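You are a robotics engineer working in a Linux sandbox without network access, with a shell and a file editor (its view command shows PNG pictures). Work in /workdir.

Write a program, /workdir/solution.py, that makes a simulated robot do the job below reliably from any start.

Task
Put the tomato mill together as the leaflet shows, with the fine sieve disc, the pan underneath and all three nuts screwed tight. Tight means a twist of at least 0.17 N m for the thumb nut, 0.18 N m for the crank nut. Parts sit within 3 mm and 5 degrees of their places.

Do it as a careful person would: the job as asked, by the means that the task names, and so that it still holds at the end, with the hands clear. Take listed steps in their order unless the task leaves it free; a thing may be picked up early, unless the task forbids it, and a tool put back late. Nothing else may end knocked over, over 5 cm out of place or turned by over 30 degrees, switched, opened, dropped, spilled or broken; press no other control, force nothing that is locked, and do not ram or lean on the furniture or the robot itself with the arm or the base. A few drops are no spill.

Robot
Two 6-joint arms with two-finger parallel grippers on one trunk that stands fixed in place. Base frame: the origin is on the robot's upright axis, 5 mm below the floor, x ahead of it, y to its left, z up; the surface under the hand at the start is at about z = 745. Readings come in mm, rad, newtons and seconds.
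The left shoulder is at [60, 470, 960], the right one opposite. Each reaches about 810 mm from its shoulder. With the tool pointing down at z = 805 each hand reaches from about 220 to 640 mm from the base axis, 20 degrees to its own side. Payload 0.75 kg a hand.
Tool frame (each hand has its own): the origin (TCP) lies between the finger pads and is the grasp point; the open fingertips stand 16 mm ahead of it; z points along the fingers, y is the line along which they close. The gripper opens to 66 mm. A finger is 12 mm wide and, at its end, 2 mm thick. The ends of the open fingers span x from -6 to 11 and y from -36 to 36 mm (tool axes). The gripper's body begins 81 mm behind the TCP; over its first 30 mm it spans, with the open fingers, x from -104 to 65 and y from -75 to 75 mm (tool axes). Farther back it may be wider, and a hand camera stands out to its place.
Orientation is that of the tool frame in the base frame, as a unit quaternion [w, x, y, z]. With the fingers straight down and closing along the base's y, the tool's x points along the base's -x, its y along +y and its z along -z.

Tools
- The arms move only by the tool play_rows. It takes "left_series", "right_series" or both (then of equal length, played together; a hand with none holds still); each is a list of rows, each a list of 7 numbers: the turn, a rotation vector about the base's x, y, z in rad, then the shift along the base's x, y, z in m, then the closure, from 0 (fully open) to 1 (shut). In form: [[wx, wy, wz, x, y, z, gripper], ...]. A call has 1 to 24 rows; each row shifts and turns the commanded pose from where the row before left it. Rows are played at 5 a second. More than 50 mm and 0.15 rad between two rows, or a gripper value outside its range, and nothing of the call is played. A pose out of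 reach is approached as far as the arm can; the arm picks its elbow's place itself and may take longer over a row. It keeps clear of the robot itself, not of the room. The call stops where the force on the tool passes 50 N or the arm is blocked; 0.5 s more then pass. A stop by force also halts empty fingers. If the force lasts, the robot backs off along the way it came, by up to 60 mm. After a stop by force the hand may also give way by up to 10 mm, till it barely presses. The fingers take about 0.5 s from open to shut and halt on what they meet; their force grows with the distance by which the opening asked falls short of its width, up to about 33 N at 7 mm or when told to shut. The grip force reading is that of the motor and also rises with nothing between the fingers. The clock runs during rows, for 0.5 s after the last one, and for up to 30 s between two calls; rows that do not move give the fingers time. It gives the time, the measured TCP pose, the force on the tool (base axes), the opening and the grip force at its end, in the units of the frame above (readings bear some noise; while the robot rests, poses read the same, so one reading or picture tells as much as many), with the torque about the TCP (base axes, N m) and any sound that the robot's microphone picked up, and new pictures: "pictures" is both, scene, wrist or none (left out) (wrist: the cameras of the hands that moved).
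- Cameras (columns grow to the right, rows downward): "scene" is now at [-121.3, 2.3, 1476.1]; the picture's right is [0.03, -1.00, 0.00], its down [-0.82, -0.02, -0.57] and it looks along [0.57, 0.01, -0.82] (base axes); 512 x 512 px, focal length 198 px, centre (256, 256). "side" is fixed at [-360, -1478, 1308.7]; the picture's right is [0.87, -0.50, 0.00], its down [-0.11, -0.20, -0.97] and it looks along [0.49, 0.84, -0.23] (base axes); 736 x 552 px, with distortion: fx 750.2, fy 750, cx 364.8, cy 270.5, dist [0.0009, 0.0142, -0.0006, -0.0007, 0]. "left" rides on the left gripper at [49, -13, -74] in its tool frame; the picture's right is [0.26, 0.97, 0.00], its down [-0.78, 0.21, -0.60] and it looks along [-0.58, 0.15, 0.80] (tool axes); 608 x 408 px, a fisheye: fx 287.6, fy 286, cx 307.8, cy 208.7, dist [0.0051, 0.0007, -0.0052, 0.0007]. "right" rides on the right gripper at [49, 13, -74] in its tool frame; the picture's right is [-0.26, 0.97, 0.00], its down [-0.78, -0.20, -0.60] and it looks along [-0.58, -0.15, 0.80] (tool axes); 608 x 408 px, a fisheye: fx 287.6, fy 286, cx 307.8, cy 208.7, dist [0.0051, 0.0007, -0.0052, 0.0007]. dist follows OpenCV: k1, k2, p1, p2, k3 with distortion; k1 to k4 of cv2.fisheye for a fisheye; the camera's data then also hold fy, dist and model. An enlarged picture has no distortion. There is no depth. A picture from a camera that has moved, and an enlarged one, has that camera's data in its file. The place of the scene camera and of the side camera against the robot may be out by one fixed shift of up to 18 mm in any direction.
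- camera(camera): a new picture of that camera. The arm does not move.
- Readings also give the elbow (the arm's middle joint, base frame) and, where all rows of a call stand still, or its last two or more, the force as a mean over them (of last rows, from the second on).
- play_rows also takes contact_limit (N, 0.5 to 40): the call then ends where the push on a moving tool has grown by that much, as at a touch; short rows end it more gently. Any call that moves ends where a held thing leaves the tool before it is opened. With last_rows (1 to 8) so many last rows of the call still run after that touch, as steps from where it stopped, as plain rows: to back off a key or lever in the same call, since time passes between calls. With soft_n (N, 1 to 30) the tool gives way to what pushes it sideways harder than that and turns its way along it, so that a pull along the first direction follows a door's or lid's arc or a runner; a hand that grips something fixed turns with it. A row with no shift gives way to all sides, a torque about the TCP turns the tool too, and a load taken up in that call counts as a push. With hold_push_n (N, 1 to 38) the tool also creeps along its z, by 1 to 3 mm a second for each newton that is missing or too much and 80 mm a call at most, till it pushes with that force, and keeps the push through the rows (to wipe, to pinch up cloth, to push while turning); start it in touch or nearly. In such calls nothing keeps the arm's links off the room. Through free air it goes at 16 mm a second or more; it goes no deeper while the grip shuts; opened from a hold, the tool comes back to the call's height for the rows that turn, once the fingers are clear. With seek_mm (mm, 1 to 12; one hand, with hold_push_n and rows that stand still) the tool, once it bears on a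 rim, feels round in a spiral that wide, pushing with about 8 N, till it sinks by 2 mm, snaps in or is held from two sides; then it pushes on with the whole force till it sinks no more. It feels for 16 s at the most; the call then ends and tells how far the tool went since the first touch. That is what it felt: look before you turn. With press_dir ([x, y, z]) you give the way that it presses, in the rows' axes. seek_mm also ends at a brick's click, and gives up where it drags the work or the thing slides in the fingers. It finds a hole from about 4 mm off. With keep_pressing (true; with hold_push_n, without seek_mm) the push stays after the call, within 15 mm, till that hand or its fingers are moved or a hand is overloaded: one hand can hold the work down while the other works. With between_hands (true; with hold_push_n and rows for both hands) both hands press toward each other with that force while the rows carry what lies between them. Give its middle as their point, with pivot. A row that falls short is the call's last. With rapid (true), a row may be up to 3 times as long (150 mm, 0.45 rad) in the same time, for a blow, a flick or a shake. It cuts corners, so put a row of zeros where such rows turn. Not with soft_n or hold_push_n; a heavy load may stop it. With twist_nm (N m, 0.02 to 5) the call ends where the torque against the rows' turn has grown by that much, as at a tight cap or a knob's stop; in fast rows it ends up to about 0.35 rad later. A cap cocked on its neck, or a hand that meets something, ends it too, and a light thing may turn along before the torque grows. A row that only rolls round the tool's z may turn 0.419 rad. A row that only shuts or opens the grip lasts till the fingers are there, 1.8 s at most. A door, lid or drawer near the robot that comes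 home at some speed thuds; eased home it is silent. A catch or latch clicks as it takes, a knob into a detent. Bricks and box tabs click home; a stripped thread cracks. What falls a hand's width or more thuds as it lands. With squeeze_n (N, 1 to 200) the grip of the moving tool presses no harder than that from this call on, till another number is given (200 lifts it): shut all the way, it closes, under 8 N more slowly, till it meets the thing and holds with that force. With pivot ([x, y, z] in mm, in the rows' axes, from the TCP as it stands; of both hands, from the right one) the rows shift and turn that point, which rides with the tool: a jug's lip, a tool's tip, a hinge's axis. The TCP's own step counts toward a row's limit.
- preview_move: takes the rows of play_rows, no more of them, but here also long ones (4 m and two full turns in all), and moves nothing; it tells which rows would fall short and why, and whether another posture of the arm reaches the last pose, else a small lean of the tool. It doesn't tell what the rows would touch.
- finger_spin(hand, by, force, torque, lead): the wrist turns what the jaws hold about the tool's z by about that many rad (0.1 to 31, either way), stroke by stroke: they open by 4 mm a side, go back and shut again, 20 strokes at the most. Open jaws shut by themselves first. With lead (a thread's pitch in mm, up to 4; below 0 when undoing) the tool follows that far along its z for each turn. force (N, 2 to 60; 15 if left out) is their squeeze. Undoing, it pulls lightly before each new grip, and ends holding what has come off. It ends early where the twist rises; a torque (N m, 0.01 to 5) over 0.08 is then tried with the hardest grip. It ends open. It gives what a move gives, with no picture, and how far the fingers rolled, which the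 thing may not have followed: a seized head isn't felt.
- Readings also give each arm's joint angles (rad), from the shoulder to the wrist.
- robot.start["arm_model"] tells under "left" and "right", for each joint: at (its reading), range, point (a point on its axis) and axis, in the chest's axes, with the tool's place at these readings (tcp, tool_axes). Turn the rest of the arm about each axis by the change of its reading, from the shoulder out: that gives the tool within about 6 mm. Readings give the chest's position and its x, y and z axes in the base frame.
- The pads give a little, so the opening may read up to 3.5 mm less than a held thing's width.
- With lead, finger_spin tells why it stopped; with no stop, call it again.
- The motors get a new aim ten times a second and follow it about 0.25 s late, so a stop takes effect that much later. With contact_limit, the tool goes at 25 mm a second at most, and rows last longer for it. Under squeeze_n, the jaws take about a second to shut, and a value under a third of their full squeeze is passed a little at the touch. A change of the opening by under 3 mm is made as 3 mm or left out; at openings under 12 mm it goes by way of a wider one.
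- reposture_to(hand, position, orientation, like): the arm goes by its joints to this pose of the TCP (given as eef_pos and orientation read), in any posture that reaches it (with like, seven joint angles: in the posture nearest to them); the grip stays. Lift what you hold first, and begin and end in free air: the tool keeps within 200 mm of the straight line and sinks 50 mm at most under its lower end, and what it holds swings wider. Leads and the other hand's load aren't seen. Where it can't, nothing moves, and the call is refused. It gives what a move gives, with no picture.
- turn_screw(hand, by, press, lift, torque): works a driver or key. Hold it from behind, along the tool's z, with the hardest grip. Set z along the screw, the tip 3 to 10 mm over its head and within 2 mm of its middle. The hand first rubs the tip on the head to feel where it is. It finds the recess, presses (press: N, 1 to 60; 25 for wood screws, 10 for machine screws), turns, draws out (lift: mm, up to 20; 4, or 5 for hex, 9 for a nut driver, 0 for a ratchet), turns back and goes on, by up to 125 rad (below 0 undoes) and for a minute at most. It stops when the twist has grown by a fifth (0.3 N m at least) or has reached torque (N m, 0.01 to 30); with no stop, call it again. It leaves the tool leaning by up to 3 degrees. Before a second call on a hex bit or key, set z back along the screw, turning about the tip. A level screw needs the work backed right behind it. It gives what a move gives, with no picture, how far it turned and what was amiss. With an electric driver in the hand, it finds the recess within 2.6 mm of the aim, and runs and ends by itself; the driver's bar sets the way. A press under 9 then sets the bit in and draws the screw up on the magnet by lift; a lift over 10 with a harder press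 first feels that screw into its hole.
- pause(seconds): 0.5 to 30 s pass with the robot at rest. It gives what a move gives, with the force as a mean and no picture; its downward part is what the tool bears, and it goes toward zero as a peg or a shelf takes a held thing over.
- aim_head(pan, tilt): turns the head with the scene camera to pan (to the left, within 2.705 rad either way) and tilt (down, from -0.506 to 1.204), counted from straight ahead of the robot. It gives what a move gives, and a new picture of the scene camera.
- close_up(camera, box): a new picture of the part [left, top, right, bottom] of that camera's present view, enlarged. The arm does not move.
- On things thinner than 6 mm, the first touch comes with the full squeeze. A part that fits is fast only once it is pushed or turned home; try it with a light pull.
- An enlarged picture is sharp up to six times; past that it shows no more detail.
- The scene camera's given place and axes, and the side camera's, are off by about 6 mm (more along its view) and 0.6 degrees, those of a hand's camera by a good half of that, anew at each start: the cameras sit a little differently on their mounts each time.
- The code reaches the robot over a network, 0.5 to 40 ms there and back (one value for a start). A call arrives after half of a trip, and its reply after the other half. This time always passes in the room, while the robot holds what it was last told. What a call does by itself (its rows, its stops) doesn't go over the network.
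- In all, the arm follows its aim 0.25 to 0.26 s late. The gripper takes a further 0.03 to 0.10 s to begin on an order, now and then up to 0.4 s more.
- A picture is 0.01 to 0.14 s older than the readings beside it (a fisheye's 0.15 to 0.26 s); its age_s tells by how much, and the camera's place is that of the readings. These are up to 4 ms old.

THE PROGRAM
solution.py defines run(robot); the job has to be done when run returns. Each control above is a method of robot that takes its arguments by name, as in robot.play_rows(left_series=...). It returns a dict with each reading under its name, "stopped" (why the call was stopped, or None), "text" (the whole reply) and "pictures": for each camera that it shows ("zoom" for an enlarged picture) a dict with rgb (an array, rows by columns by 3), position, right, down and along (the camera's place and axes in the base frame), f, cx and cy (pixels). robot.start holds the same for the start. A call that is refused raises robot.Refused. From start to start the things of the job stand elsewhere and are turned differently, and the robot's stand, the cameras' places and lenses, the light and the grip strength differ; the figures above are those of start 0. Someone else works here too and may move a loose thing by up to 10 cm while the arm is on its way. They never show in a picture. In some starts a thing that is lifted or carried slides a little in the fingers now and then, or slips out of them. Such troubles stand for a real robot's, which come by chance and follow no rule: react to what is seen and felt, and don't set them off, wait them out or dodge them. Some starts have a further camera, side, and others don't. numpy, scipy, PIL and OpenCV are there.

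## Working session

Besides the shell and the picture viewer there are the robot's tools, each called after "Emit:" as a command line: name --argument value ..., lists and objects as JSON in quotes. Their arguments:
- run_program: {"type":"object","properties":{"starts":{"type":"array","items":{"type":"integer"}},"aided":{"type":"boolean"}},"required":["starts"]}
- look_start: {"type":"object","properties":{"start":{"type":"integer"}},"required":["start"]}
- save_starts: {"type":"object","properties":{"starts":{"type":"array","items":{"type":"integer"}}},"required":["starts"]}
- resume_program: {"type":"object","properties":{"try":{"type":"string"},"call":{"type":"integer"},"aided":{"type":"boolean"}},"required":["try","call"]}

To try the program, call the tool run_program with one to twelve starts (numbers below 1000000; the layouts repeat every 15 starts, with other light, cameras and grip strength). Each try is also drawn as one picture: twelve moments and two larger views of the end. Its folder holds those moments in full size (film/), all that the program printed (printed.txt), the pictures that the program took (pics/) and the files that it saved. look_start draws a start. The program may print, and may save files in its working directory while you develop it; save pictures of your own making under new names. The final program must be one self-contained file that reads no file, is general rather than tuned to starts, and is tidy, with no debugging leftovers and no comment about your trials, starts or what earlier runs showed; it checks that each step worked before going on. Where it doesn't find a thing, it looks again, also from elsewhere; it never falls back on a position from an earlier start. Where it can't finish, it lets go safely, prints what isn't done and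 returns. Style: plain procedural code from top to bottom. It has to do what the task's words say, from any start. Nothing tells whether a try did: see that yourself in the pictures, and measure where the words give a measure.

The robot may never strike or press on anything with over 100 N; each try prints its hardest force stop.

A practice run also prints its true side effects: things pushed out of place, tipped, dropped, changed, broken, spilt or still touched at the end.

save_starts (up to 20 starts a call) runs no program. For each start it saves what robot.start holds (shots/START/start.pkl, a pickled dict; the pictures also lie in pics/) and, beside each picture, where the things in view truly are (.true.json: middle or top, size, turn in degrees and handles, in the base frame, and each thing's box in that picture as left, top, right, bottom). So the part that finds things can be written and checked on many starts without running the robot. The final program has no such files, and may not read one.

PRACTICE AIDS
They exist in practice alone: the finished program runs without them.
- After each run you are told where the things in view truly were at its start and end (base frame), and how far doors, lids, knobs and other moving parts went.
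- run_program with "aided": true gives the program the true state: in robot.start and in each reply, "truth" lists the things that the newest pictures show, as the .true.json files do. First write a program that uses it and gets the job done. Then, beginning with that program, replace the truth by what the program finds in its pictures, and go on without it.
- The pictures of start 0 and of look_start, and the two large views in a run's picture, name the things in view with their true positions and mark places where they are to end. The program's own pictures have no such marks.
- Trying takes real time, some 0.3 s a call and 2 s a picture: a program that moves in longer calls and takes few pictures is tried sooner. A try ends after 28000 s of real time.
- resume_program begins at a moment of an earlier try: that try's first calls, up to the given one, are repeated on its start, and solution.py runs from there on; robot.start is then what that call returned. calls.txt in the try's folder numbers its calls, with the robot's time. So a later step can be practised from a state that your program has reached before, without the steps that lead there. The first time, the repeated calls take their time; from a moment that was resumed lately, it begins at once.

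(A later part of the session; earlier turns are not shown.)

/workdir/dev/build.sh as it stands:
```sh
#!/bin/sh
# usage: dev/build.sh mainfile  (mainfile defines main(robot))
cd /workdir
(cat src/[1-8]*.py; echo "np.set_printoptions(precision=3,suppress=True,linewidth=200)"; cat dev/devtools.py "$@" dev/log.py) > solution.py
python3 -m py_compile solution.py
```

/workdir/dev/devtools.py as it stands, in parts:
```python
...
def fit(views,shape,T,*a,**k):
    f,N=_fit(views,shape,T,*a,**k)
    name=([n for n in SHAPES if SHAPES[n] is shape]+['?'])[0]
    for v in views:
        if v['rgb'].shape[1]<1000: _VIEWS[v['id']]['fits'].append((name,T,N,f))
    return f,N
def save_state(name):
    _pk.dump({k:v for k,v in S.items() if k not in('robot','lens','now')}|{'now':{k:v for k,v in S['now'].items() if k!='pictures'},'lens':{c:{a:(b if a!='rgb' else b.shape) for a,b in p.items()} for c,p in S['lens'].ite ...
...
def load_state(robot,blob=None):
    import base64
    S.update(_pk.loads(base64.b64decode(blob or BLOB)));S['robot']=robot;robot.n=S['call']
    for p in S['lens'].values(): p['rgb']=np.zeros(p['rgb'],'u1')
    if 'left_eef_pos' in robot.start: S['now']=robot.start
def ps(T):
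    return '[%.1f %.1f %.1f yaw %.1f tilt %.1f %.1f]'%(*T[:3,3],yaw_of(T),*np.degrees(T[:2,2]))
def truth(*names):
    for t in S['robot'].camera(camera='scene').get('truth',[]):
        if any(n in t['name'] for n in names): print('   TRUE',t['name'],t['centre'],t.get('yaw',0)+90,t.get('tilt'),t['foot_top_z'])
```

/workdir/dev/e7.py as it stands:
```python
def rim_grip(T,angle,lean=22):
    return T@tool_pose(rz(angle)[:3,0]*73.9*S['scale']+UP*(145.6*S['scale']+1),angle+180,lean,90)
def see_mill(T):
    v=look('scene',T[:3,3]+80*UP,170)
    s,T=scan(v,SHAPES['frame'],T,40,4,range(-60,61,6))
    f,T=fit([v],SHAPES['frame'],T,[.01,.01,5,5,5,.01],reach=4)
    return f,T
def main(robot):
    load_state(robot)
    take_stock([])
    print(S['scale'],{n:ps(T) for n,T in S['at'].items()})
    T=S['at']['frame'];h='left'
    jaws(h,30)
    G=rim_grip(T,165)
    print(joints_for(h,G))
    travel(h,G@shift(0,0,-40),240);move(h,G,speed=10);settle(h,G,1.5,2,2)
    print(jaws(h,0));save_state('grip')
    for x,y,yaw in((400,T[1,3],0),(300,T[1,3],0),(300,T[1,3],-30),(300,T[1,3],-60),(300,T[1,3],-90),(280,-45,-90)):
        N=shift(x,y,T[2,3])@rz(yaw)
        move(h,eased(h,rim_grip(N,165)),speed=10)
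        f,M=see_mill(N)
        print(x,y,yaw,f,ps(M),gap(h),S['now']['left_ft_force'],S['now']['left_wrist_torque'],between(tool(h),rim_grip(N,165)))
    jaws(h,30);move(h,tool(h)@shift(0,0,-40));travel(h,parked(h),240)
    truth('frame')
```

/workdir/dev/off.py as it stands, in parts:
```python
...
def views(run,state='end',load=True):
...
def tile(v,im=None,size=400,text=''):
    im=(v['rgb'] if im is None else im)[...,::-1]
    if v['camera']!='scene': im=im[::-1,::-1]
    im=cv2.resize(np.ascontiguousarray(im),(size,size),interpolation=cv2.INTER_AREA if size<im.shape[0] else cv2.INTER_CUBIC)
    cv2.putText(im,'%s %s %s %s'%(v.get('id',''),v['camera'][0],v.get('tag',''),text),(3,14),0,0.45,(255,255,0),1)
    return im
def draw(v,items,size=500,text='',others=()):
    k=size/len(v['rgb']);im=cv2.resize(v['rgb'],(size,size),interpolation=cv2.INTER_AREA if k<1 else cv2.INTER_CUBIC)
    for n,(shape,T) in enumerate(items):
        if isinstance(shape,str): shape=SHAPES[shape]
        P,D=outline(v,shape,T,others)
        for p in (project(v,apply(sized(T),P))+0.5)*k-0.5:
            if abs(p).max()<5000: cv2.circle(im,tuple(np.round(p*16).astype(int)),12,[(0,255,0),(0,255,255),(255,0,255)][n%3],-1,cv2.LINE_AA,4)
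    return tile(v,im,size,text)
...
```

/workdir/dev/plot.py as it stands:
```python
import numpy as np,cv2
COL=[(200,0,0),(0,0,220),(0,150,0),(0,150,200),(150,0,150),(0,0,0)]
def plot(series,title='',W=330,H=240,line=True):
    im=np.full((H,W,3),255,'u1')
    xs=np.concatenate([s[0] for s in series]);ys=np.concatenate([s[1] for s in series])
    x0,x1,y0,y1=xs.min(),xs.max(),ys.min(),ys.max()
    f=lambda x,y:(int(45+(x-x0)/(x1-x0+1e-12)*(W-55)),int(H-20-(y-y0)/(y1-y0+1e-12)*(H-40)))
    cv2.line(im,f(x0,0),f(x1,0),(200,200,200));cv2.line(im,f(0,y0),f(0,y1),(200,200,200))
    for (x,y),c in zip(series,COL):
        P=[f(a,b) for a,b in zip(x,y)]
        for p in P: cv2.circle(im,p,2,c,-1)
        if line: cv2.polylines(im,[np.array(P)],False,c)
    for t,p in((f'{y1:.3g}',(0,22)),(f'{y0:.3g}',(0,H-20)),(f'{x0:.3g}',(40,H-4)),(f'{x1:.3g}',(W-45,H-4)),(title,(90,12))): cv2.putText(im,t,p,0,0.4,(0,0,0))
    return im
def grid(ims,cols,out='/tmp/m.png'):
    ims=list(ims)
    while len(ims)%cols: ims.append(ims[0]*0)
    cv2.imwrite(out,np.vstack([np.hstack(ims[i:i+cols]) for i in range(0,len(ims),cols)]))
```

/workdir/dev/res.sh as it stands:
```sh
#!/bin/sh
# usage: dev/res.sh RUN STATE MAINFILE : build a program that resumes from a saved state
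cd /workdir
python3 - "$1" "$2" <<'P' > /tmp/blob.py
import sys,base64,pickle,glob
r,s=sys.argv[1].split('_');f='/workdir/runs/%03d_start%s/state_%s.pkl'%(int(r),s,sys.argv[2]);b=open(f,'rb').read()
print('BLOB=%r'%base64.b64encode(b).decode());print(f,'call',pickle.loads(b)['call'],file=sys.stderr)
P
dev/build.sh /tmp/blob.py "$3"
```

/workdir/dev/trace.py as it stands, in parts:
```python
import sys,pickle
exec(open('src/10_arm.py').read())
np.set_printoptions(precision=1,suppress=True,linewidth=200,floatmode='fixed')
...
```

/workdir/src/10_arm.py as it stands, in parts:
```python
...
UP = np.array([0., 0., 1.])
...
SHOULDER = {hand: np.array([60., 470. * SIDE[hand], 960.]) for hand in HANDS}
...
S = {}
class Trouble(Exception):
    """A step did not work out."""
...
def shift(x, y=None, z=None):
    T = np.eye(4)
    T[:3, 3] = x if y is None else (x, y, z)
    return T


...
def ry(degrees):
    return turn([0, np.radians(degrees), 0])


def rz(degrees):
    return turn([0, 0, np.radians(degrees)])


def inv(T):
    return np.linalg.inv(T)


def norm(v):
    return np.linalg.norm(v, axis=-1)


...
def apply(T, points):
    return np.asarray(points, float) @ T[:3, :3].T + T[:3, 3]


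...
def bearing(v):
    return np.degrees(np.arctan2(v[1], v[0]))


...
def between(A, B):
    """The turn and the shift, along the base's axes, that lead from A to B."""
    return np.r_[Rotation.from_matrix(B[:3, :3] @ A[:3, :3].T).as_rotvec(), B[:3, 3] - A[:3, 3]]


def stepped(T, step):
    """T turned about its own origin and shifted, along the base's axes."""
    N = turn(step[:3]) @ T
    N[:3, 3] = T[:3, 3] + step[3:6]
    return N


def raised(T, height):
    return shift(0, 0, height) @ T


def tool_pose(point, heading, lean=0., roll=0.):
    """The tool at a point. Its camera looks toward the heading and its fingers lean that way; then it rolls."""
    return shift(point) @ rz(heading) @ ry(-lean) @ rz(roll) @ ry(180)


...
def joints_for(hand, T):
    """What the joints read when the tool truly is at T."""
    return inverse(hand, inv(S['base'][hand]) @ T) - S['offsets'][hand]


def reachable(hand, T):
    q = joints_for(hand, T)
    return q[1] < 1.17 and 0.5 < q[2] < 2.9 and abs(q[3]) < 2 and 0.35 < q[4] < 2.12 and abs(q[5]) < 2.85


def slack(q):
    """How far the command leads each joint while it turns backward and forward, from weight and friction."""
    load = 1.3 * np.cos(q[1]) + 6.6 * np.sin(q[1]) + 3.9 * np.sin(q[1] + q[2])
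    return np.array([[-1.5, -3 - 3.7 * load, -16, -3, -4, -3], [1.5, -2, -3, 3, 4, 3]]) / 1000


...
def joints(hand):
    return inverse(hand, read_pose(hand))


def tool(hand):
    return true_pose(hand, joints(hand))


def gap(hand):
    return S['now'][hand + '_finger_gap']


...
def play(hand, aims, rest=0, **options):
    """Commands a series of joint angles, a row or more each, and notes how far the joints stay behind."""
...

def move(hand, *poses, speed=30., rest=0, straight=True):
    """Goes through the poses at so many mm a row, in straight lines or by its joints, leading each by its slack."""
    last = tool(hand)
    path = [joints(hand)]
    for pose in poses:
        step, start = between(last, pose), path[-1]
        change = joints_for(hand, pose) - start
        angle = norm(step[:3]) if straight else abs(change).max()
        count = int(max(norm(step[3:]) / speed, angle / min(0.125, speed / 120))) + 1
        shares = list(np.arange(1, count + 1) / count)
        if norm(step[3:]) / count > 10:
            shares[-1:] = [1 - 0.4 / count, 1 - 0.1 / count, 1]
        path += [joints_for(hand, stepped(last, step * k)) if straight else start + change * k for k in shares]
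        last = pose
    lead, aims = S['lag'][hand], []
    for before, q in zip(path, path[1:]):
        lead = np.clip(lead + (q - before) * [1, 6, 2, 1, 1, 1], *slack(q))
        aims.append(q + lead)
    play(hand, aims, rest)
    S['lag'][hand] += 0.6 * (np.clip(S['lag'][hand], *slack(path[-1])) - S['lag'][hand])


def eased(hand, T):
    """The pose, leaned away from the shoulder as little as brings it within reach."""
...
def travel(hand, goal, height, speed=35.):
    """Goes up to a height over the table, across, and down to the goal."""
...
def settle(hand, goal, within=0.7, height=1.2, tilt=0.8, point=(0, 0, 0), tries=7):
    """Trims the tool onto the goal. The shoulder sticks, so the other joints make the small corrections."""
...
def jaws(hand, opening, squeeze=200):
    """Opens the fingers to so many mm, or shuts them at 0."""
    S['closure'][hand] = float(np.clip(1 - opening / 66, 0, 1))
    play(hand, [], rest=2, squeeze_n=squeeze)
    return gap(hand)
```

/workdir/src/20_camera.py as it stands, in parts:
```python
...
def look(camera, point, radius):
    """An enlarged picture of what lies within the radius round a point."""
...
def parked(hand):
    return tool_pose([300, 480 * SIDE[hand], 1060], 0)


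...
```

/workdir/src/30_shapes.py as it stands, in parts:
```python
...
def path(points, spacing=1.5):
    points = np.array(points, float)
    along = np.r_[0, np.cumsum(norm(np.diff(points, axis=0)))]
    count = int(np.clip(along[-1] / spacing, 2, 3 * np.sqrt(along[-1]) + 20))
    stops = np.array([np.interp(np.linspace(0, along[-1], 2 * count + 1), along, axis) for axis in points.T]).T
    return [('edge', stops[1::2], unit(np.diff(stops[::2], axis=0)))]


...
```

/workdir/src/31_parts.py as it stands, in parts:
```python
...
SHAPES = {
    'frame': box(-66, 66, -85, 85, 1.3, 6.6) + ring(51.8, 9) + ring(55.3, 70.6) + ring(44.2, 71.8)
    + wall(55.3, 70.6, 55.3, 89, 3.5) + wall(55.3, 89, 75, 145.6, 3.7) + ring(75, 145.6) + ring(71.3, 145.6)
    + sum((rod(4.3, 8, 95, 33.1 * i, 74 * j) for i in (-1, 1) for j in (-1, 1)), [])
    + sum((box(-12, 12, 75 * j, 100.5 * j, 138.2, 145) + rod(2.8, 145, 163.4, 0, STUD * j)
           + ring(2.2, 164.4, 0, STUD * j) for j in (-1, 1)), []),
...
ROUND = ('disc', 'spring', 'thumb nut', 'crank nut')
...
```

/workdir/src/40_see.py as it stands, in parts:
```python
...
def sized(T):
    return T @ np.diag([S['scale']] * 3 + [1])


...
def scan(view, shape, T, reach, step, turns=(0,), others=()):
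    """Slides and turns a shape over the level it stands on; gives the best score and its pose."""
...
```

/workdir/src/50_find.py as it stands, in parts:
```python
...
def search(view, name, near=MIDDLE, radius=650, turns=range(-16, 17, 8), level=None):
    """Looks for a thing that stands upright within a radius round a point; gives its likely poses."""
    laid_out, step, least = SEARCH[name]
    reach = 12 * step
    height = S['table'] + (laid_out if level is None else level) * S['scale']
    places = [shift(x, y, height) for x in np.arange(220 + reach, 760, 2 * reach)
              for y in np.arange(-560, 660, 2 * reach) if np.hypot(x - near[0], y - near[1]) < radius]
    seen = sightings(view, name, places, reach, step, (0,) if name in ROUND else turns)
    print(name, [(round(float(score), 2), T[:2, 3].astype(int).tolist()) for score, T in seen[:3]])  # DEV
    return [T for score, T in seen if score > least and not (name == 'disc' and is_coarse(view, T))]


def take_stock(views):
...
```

Emit:
resume_program --try "010_start0" --call 51 --aided true

```text
start 0: the program ran to its end; ended at 115 s after 31 calls; force stops 0; side effects: none; picture: runs/011_start0/film.png
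truly, at the start (base frame, mm): mill frame middle [499.0, 21.0, 828.0], turned -89.0 degrees; catch pan middle [554.0, 367.0, 778.0], turned -89.0 degrees; fine sieve disc middle [475.0, 216.0, 765.0], turned -89.0 degrees; paddle rotor middle [616.0, -200.0, 809.0], turned -99.0 degrees; coil spring middle [619.0, -335.0, 771.0], turned -99.0 degrees; cross bar middle [510.0, -236.0, 768.0], turned -99.0 degrees; crank middle [578.0, -290.0, 774.0], turned -99.0 degrees; thumb nut middle [460.0, -156.0, 761.0], turned -99.0 degrees; thumb nut middle [449.0, -222.0, 761.0], turned -99.0 degrees; crank nut middle [438.0, -292.0, 763.0], turned -99.0 degrees; crank board middle [542.0, -241.0, 758.0], turned -99.0 degrees
truly, at the end (base frame, mm): mill frame middle [275.0, -37.0, 828.0], turned 173.0 degrees; catch pan middle [554.0, 367.0, 778.0], turned -89.0 degrees; fine sieve disc middle [475.0, 216.0, 765.0], turned -89.0 degrees; paddle rotor middle [616.0, -200.0, 809.0], turned -99.0 degrees; coil spring middle [619.0, -335.0, 771.0], turned -99.0 degrees; cross bar middle [510.0, -236.0, 768.0], turned -99.0 degrees; crank middle [578.0, -290.0, 774.0], turned -99.0 degrees; thumb nut middle [460.0, -156.0, 761.0], turned -99.0 degrees; thumb nut middle [449.0, -222.0, 761.0], turned -99.0 degrees; crank nut middle [438.0, -292.0, 763.0], turned -99.0 degrees; checked towel middle [517.0, -588.0, 767.0], its own corners [[489.0, -580.0, 746.0], [610.0, -531.0, 746.0], [622.0, -621.0, 746.0], [375.0, -690.0, 746.0]], 23% lying open; pan board middle [541.0, 292.0, 750.0], turned -89.0 degrees
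frame [(0.56, [498, 22]), (0.2, [456, 20]), (0.19, [626, 513])]
pan [(0.85, [595, 367]), (0.41, [516, 147]), (0.34, [607, 158])]
disc [(0.79, [477, 216]), (0.72, [613, 218]), (0.45, [446, -222])]
bar [(0.92, [509, -235]), (0.36, [668, 208]), (0.34, [223, 509])]
rotor [(0.72, [614, -199]), (0.31, [518, -122]), (0.3, [547, -284])]
spring [(0.66, [620, -335]), (0.45, [642, -145]), (0.42, [551, -285])]
crank [(0.67, [604, -293]), (0.38, [629, -361]), (0.35, [662, -147])]
thumb nut [(0.91, [449, -221]), (0.9, [459, -155]), (0.35, [438, -291])]
crank nut [(0.86, [437, -291]), (0.41, [566, -293]), (0.38, [524, -148])]
0.9996676308145116 {'frame': '[500.1 21.2 744.7 yaw 0.7 tilt -0.0 0.0]', 'pan': '[595.3 367.6 755.2 yaw 0.2 tilt -0.0 -0.0]', 'disc': '[477.4 217.0 755.2 yaw -0.0 tilt -0.0 -0.0]', 'bar': '[509.3 -235.7 763.7 yaw -9.0 tilt -0.0 -0.0]', 'rotor': '[614.8 -199.6 758.7 yaw -8.1 tilt -0.0 0.0]', 'spring': '[620.6 -336.0 754.7 yaw -0.0 tilt 0.0 -0.0]', 'crank': '[605.0 -293.9 754.7 yaw -8.9 tilt -0.0 0.0]', 'thumb nut': '[449.1 -221.4 754.7 yaw 0.0 tilt 0.0 -0.0]', 'crank nut': '[437.6 -291.5 754.7 yaw 0.0 tilt 0.0 0.0]'}
[-0.95   0.639  1.233  0.327  1.032 -2.416]
5.0
400 21.21794890475909 0 0.6012784651444018 [432.2 35.8 744.7 yaw -0.5 tilt -0.0 0.0] 3.9 [14.5, -11.1, -6.8] [0.0, 0.35, 0.3] [  0.006   0.008  -0.076 -26.956 -16.48    1.885]
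300 21.21794890475909 0 0.5737360259324714 [311.1 19.7 744.7 yaw -5.7 tilt -0.0 0.0] 3.9 [10.6, -9.8, -12.1] [-0.24, 0.31, 0.13] [-0.054 -0.019 -0.029 -7.458 -1.425  2.749]
300 21.21794890475909 -30 0.7543063544100441 [284.8 18.3 744.7 yaw -24.5 tilt -0.0 0.0] 6.2 [3.9, -13.0, -8.5] [0.4, 0.33, 0.41] [-0.    -0.026  0.006 18.932  8.864  2.737]
300 21.21794890475909 -60 0.6851979122092656 [297.6 25.3 744.7 yaw -53.2 tilt -0.0 0.0] 6.2 [-4.0, 6.4, -9.0] [0.25, 0.15, 0.36] [-0.011 -0.029 -0.     8.976 -0.314  3.193]
300 21.21794890475909 -90 0.7508074350542361 [303.7 20.4 744.7 yaw -82.0 tilt -0.0 0.0] 6.7 [-7.2, 6.4, -5.5] [0.28, -0.11, 0.5] [-0.009 -0.024  0.008  4.976  0.625  3.722]
280 -45 -90 0.4070265731138043 [295.9 -26.5 744.7 yaw -97.1 tilt -0.0 -0.0] 4.8 [-3.8, 13.4, -5.1] [0.36, -0.35, 0.04] [ -0.006   0.013   0.019 -19.836 -13.662   0.415]
   TRUE mill frame [275.0, -37.0, 828.0] 263.0 0 [745.0, 910.0]
real 56 cpu 16
```

```bash
cd /workdir; cat > /tmp/a.py <<'E'
exec(open('dev/off.py').read())
V=views('11_0')
grid([tile(v,size=400) for v in V[6:12]],3)
E
python3 /tmp/a.py
```

```text
(no output)
```

View /tmp/m.png

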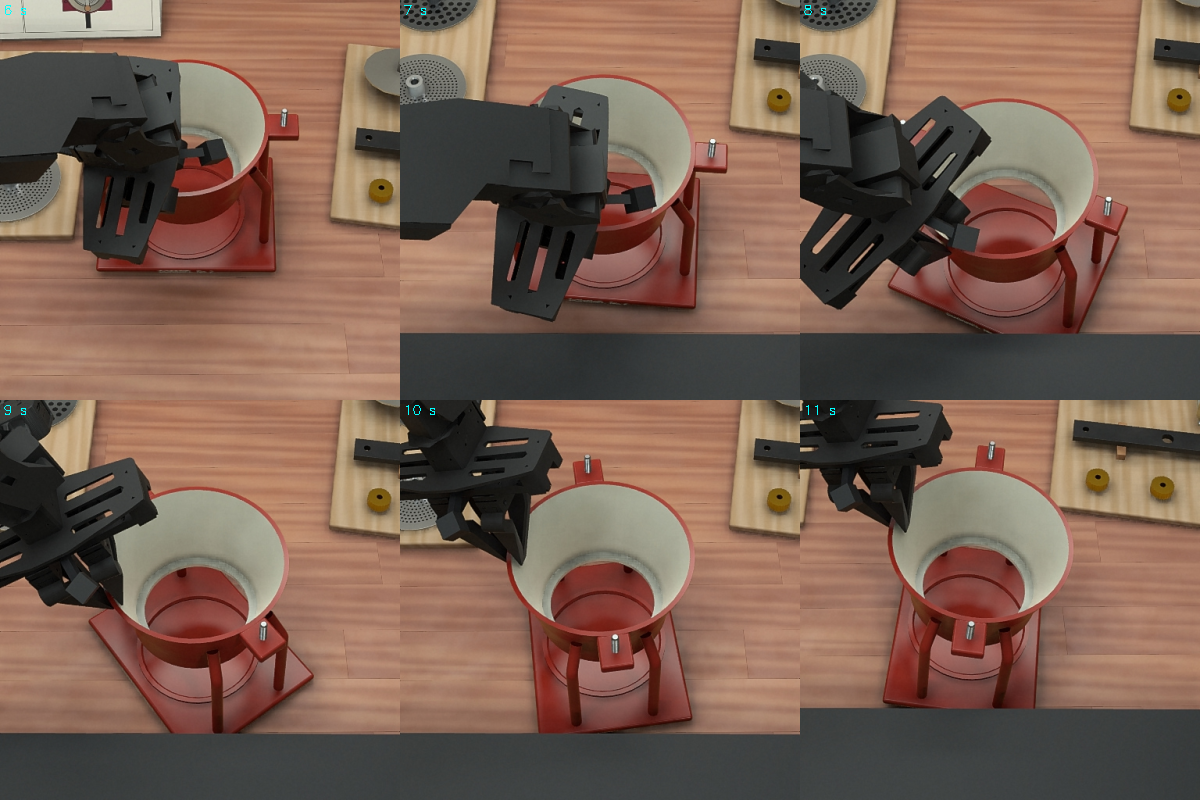

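```bash
cd /workdir && python3 -c "
import cv2,numpy as np,glob
im=cv2.imread('shots/0/pics/000_side.png');print(im.shape)
a=cv2.resize(im[170:420,230:520],None,fx=3,fy=3,interpolation=cv2.INTER_CUBIC)
F=sorted(glob.glob('runs/011_start0/film/*'));print(F)
b=cv2.imread(F[8]);b=cv2.resize(b,None,fx=750/b.shape[0],fy=750/b.shape[0])
cv2.imwrite('/tmp/m.png',np.hstack([a,b]))"
```

```text
(552, 736, 3)
['runs/011_start0/film/00_0s.png', 'runs/011_start0/film/01_12s.png', 'runs/011_start0/film/02_19s.png', 'runs/011_start0/film/03_32s.png', 'runs/011_start0/film/04_42s.png', 'runs/011_start0/film/05_57s.png', 'runs/011_start0/film/06_62s.png', 'runs/011_start0/film/07_80s.png', 'runs/011_start0/film/08_94s.png', 'runs/011_start0/film/09_107s.png', 'runs/011_start0/film/10_115s.png', 'runs/011_start0/film/11_115s.png']
```

View /tmp/m.png

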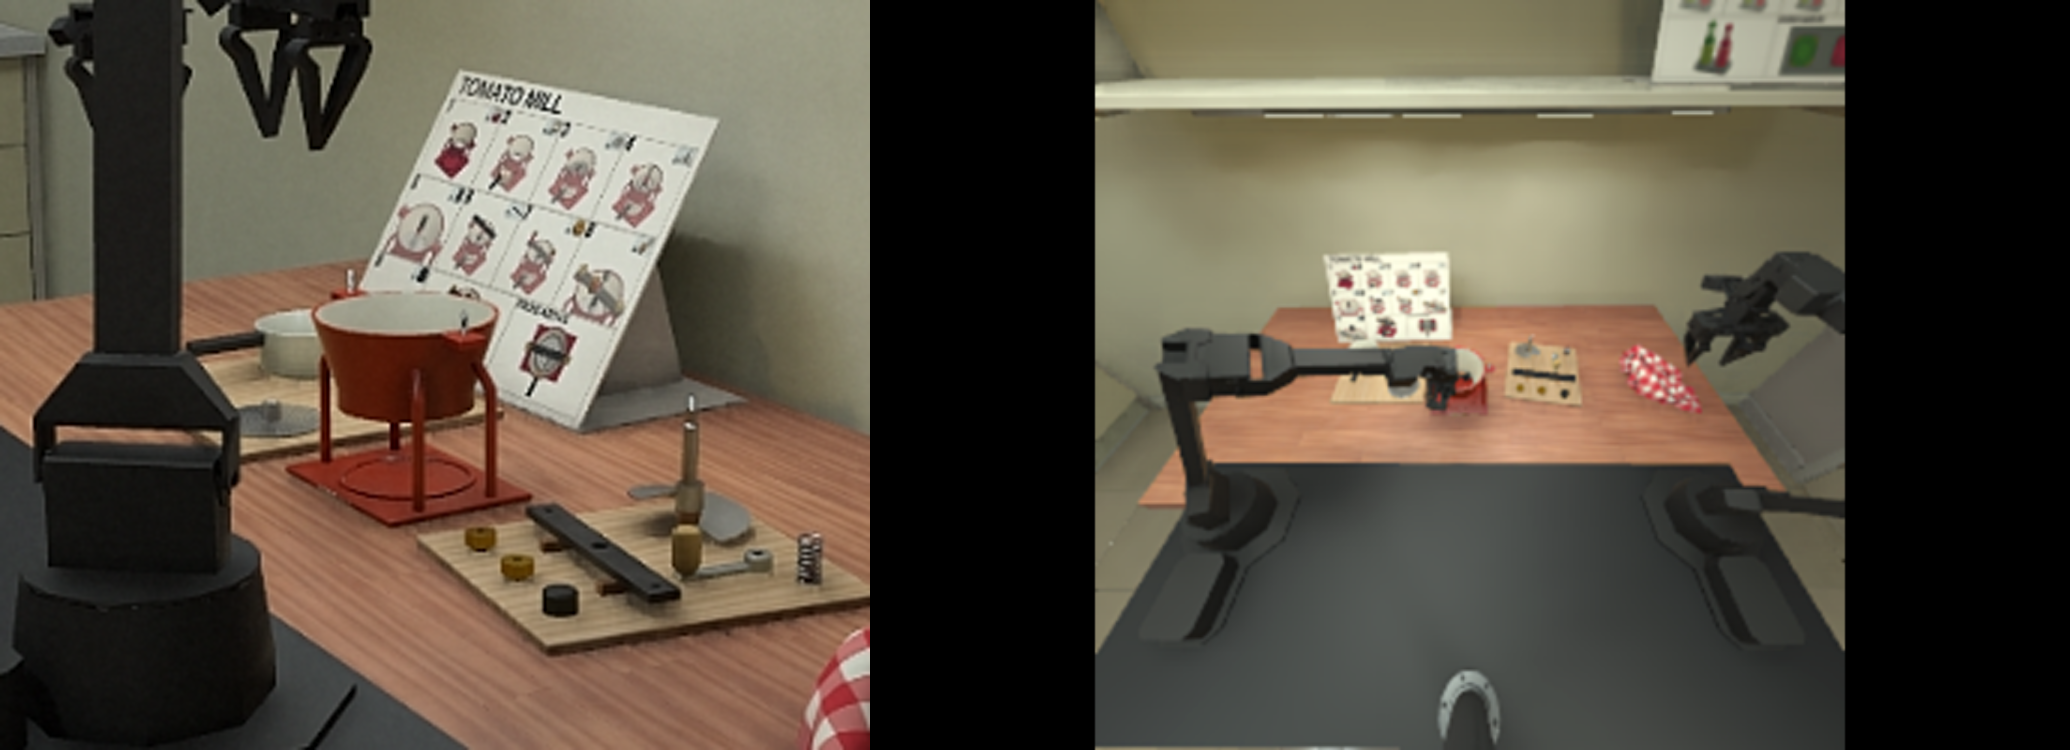

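```bash
cd /workdir && python3 - <<'E'
s=open('src/10_arm.py').read()
s=s.replace("def move(hand, *poses, speed=30., rest=0, straight=True):","def move(hand, *poses, speed=30., rest=0, straight=True, touching=False):")
s=s.replace("""    S['lag'][hand] += 0.6 * (np.clip(S['lag'][hand], *slack(path[-1])) - S['lag'][hand])
""","""    if not touching:
        S['lag'][hand] += 0.6 * (np.clip(S['lag'][hand], *slack(path[-1])) - S['lag'][hand])


def relax(hand):
    \"\"\"Takes the push off what the hand touches.\"\"\"
    q = joints(hand)
    play(hand, [q + slack(q).mean(0)])
""")
open('src/10_arm.py','w').write(s)
E
cat > src/60_handle.py <<'E'
# ---------------------------------------------------------------- moving the mill

STANDING = [0.15, 0.15, 5, 5, 5, 5]
OVER_ALL = 250


def rim_grip(T, angle):
    return T @ tool_pose((rz(angle)[:3, 0] * 73.9 + UP * 146.6) * S['scale'], angle + 180, 22, 90)


def see_mill(T):
    view = look('scene', T[:3, 3] + 80 * UP, 170)
    T = scan(view, SHAPES['frame'], T, 40, 4, range(-18, 19, 6))[1]
    found, T = fit([view], SHAPES['frame'], T, [0.01, 0.01, 5, 5, 5, 0.01], reach=4)
    print('  mill', round(found, 2), ps(T))  # DEV
    if found < 0.3:
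        raise Trouble('the mill is not where it was expected')
    S['at']['frame'] = T
    return T


def slide_mill(stops, angle):
    """Takes the mill by its rim and slides it over the table, through the given poses."""
    mill = see_mill(S['at']['frame'])
    grip = eased('left', rim_grip(mill, angle))
    jaws('left', 30)
    travel('left', grip @ shift(0, 0, -40), OVER_ALL)
    move('left', grip, speed=10)
    settle('left', grip, 1.5, 2, 2)
    if not 1.5 < jaws('left', 0) < 10:
        raise Trouble('the rim is not between the fingers')
    for stop in stops:
        aim = stop
        for _ in range(4):
            move('left', *[eased('left', rim_grip(stepped(mill, between(mill, aim) * k), angle))
                           for k in np.linspace(0.2, 1, 5)], speed=9, rest=3, touching=True)
            mill = see_mill(stop)
            miss = between(mill, stop)
            if norm(miss[3:]) < 6 and abs(miss[2]) < 0.07:
                break
            aim = stepped(aim, 0.8 * miss)
    relax('left')
    jaws('left', 24)
    move('left', tool('left') @ shift(0, 0, -40), speed=15)
    see_mill(mill)


# ---------------------------------------------------------------- picking and placing

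# Where each part is gripped, how wide it is there, and the headings and leans that the tool may have against it.
ANY_WAY = range(0, 360, 10)
GRIPS = {'pan': ([-97, 0, 21], 15.8, [0], [15, 20, 12, 25, 30, 35, 40]),
         'disc': ([0, 0, 4.5], 17.1, ANY_WAY, [0, 5, 10]),
         'rotor': ([0, 0, 60], 11.3, ANY_WAY, range(0, 60, 4)),
         'spring': ([0, 0, 17], 17.7, ANY_WAY, range(0, 50, 4)),
         'bar': ([0, 0, -3], 24.5, [90, -90], range(0, 40, 4)),
         'thumb nut': ([0, 0, 2.5], 23.6, ANY_WAY, [0]),
         'crank': ([0, 0, 2], 20.2, [0, 10, 20, 30], range(0, 45, 4)),
         'crank nut': ([0, 0, 3], 24.7, ANY_WAY, [0])}


def choose_grip(hand, name, T, seat):
    """The tool's pose against the part that suits both where the part lies and where it goes."""
    tips, _, headings, leans = GRIPS[name]
    for lean in leans:
        point = np.multiply(tips, S['scale']) + ry(-lean)[:3, 2] * 8 + UP * (8 + lean / 15)
        options = []
        for heading in headings:
            grip = tool_pose(point, heading, lean)
            ends = [T @ grip] + [seat @ grip] * (name not in ROUND)
            if all(reachable(hand, raised(end, height)) for end in ends for height in (0, 25)):
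                options.append((sum(abs(joints_for(hand, end)[5]) ** 3 for end in ends), grip))
        if options:
            return min(options, key=lambda option: option[0])[1]
    raise Trouble('the %s is out of reach' % name)


def look_at(camera, name, T, margin):
    corners = apply(sized(T), np.vstack([corners for kind, _, corners in SHAPES[name] if kind == 'solid']))
    middle = (corners.max(0) + corners.min(0)) / 2
    return look(camera, middle, norm(corners - middle).max() + margin)


def see_held(hand, name, others=()):
    """Measures how the part sits in the fingers."""
    T = tool(hand) @ S['held'][hand]
    view = look_at(hand, name, T, 6)
    found, T = fit([view], SHAPES[name], T, [2, 2, 3, 1.5, 1.5, 1.5], others, reach=2.5)
    print('  held', name, round(found, 2), ps(inv(S['held'][hand]) @ inv(tool(hand)) @ T), gap(hand))  # DEV
    S['held'][hand] = inv(tool(hand)) @ T
    return found


def pick(hand, name, seat):
    shape, width, T = SHAPES[name], GRIPS[name][1] * S['scale'], S['at'][name]
    grip = choose_grip(hand, name, T, seat)
    jaws(hand, 66)
    travel(hand, eased(hand, raised(T @ grip, 70)), OVER_ALL)
    play(hand, [], rest=1)
    views = [look_at(hand, name, T, 20)]
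    score, T = scan(views[0], shape, T, 16, 1, (0,) if name in ROUND else (-4, 0, 4))
    found, T = fit(views, shape, T, STANDING)
    print('  see', name, round(score, 2), round(found, 2), ps(T))  # DEV
    move(hand, raised(T @ grip, 25), speed=20, rest=1)
    views.append(look_at(hand, name, T, 8))
    found, T = fit(views, shape, T, STANDING)
    print('  see', name, round(found, 2), ps(T), joints_for(hand, T @ grip))  # DEV
    jaws(hand, width + 16)
    move(hand, T @ grip, speed=8)
    settle(hand, T @ grip)
    jaws(hand, 0, 8)
    if abs(jaws(hand, 0) - width + 1) > 3:
        raise Trouble('the %s is not between the fingers' % name)
    S['held'][hand] = inv(tool(hand)) @ T
    move(hand, raised(tool(hand), 25), speed=6, rest=1)
    see_held(hand, name)


def on_mill(height):
    return S['at']['frame'] @ shift(0, 0, height * S['scale'])


def see_frame(hand, others):
    """Measures the mill with a hand's camera."""
    T = S['at']['frame']
    found, T = fit([look_at(hand, 'frame', T, 0)], SHAPES['frame'], T, [0.15, 0.15, 2, 3, 3, 0.7], others, reach=2.5)
    print('  frame', hand, round(found, 2), ps(T))  # DEV
    S['at']['frame'] = T


def held_part(hand, name):
    return [(SHAPES[name], tool(hand) @ S['held'][hand])]


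def let_go(hand, name):
    relax(hand)
    jaws(hand, GRIPS[name][1] * S['scale'] + 12)


E
cat > src/70_steps.py <<'E'
# ---------------------------------------------------------------- the steps

def fetch_mill():
    home = S['home']
    ahead = home @ shift((310 - home[0, 3]) / home[0, 0], 0, 0)
    turned = shift(290, ahead[1, 3], home[2, 3]) @ rz(-90)
    slide_mill([ahead, turned, shift(275, -35, home[2, 3]) @ rz(-90)], 165)


def fit_pan():
    hand = 'left'
    pick(hand, 'pan', on_mill(7.5))
    travel(hand, on_mill(19) @ shift(-165, 0, 0) @ inv(S['held'][hand]), 110)
    play(hand, [], rest=1)
    see_held(hand, 'pan')
    see_frame(hand, held_part(hand, 'pan'))
    move(hand, on_mill(19) @ inv(S['held'][hand]), speed=12, rest=1)
    see_held(hand, 'pan', [(SHAPES['frame'], S['at']['frame'])])
    see_frame(hand, held_part(hand, 'pan'))
    move(hand, on_mill(13) @ inv(S['held'][hand]), speed=3)
    settle(hand, on_mill(13) @ inv(S['held'][hand]), 0.5, point=S['held'][hand][:3, 3])
    move(hand, on_mill(5) @ inv(S['held'][hand]), speed=2, touching=True)
    print('  placed', ps(inv(on_mill(0)) @ tool(hand) @ S['held'][hand]))  # DEV
    let_go(hand, 'pan')
    move(hand, tool(hand) @ shift(40, 0, -50), speed=12, rest=1)


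def facing(hand, seat):
    """The seat of a round part, turned so that the wrist need not roll."""
    goal = seat @ inv(S['held'][hand])
    return seat @ rz(bearing(seat[:3, 3] - SHOULDER[hand]) - bearing(-goal[:3, 0]))


def fit_disc():
    hand = 'left'
    pick(hand, 'disc', on_mill(72))
    travel(hand, facing(hand, on_mill(110)) @ inv(S['held'][hand]), 200)
    play(hand, [], rest=1)
    see_held(hand, 'disc')
    see_frame(hand, held_part(hand, 'disc'))
    goal = facing(hand, on_mill(72)) @ inv(S['held'][hand])
    move(hand, raised(goal, 12), speed=6)
    settle(hand, raised(goal, 12), 0.5)
    move(hand, raised(goal, -3), speed=2, touching=True)
    print('  placed', ps(inv(on_mill(0)) @ tool(hand) @ S['held'][hand]))  # DEV
    let_go(hand, 'disc')
    move(hand, raised(tool(hand), 60), speed=12, rest=1)


E
cat >> dev/devtools.py <<'E'
def check(hand,name,T,others=()):
    see_frame(hand,[(SHAPES[name],T)]+list(others))
    v=look_at(hand,name,T,8)
    f,T=fit([v],SHAPES[name],T,[2,2,3,3,3,3],[(SHAPES['frame'],S['at']['frame'])]+list(others),reach=3)
    print('  CHECK',name,round(f,2),ps(inv(S['at']['frame'])@T))
    return T
E
cat > dev/e8.py <<'E'
def main(robot):
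    load_state(robot)
    take_stock([])
    move('right',tool_pose([300,-150,1000],70),rest=2);S['tag']='body';look('scene',[300,-150,1080],170);move('right',parked('right'));S['tag']=''
    fetch_mill();save_state('mill')
    fit_pan();save_state('pan');check('left','pan',on_mill(7.5))
    fit_disc();check('left','disc',on_mill(72))
    travel('left',parked('left'),OVER_ALL);save_state('disc')
    truth('frame','pan','fine')
E
sed -i 's/^    print(name, \[(round(float(score)/    if 0: print(name, [(round(float(score)/' src/50_find.py
cat > dev/show.py <<'E'
# usage: show.py RUN SIZE COLS ids...   (draws the last fit of each shape in these views)
exec(open('/workdir/dev/off.py').read())
V=views(sys.argv[1]);ids=[]
for a in sys.argv[4:]:
    if ':' in a: x,y=a.split(':');ids+=list(range(len(V)))[int(x):int(y) if y else None]
    else: ids.append(int(a))
ims=[]
for i in ids:
    v=V[i];F={n:(N,f) for n,T,N,f in v['fits'] if n!='?'}
    ims.append(draw(v,[(n,F[n][0]) for n in F],int(sys.argv[2]),'c%d '%v['call']+' '.join('%s %.2f'%(n,F[n][1]) for n in F)))
grid(ims,int(sys.argv[3]))
E
dev/res.sh 10_0 calib dev/e8.py
```

```text
/workdir/runs/010_start0/state_calib.pkl call 51
```

Emit:
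resume_program --try "010_start0" --call 51 --aided true

```text
start 0: the program crashed; ended at 117 s after 25 calls; force stops 0; side effects: mill frame is still touched; picture: runs/012_start0/film.png
truly, at the start (base frame, mm): mill frame middle [499.0, 21.0, 828.0], turned -89.0 degrees; catch pan middle [554.0, 367.0, 778.0], turned -89.0 degrees; fine sieve disc middle [475.0, 216.0, 765.0], turned -89.0 degrees; paddle rotor middle [616.0, -200.0, 809.0], turned -99.0 degrees; coil spring middle [619.0, -335.0, 771.0], turned -99.0 degrees; cross bar middle [510.0, -236.0, 768.0], turned -99.0 degrees; crank middle [578.0, -290.0, 774.0], turned -99.0 degrees; thumb nut middle [460.0, -156.0, 761.0], turned -99.0 degrees; thumb nut middle [449.0, -222.0, 761.0], turned -99.0 degrees; crank nut middle [438.0, -292.0, 763.0], turned -99.0 degrees; crank board middle [542.0, -241.0, 758.0], turned -99.0 degrees
truly, at the end (base frame, mm): mill frame middle [322.0, 24.0, 828.0], turned -151.0 degrees; catch pan middle [554.0, 367.0, 778.0], turned -89.0 degrees; fine sieve disc middle [475.0, 216.0, 765.0], turned -89.0 degrees; paddle rotor middle [616.0, -200.0, 809.0], turned -99.0 degrees; coil spring middle [619.0, -335.0, 771.0], turned -99.0 degrees; cross bar middle [510.0, -236.0, 768.0], turned -99.0 degrees; crank middle [578.0, -290.0, 774.0], turned -99.0 degrees; thumb nut middle [460.0, -156.0, 761.0], turned -99.0 degrees; thumb nut middle [449.0, -222.0, 761.0], turned -99.0 degrees; crank nut middle [438.0, -292.0, 763.0], turned -99.0 degrees; pan board middle [541.0, 292.0, 750.0], turned -89.0 degrees; coarse sieve disc middle [610.0, 218.0, 766.0], turned -89.0 degrees; checked towel middle [517.0, -588.0, 767.0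], its own corners [[489.0, -580.0, 746.0], [610.0, -531.0, 746.0], [622.0, -621.0, 746.0], [375.0, -690.0, 746.0]], 23% lying open; crank board middle [542.0, -241.0, 758.0], turned -99.0 degrees
  mill 0.8 [500.1 21.2 744.7 yaw 0.7 tilt -0.0 0.0]
  mill 0.76 [324.2 27.5 744.7 yaw -1.6 tilt -0.0 0.0]
  mill 0.62 [315.9 19.0 744.7 yaw -0.7 tilt -0.0 0.0]
  mill 0.24 [324.8 23.1 744.7 yaw -72.2 tilt -0.0 -0.0]
real 57 cpu 17
Traceback (most recent call last):
  File "solution.py", line 1049, in run
    main(R)
    ~~~~^^^
  File "solution.py", line 1019, in main
    fetch_mill();save_state('mill')
    ~~~~~~~~~~^^
  File "solution.py", line 934, in fetch_mill
    slide_mill([ahead, turned, shift(275, -35, home[2, 3]) @ rz(-90)], 165)
    ~~~~~~~~~~^^^^^^^^^^^^^^^^^^^^^^^^^^^^^^^^^^^^^^^^^^^^^^^^^^^^^^^^^^^^^
  File "solution.py", line 825, in slide_mill
    mill = see_mill(stop)
  File "solution.py", line 805, in see_mill
    raise Trouble('the mill is not where it was expected')
<run_path>.Trouble: the mill is not where it was expected
```

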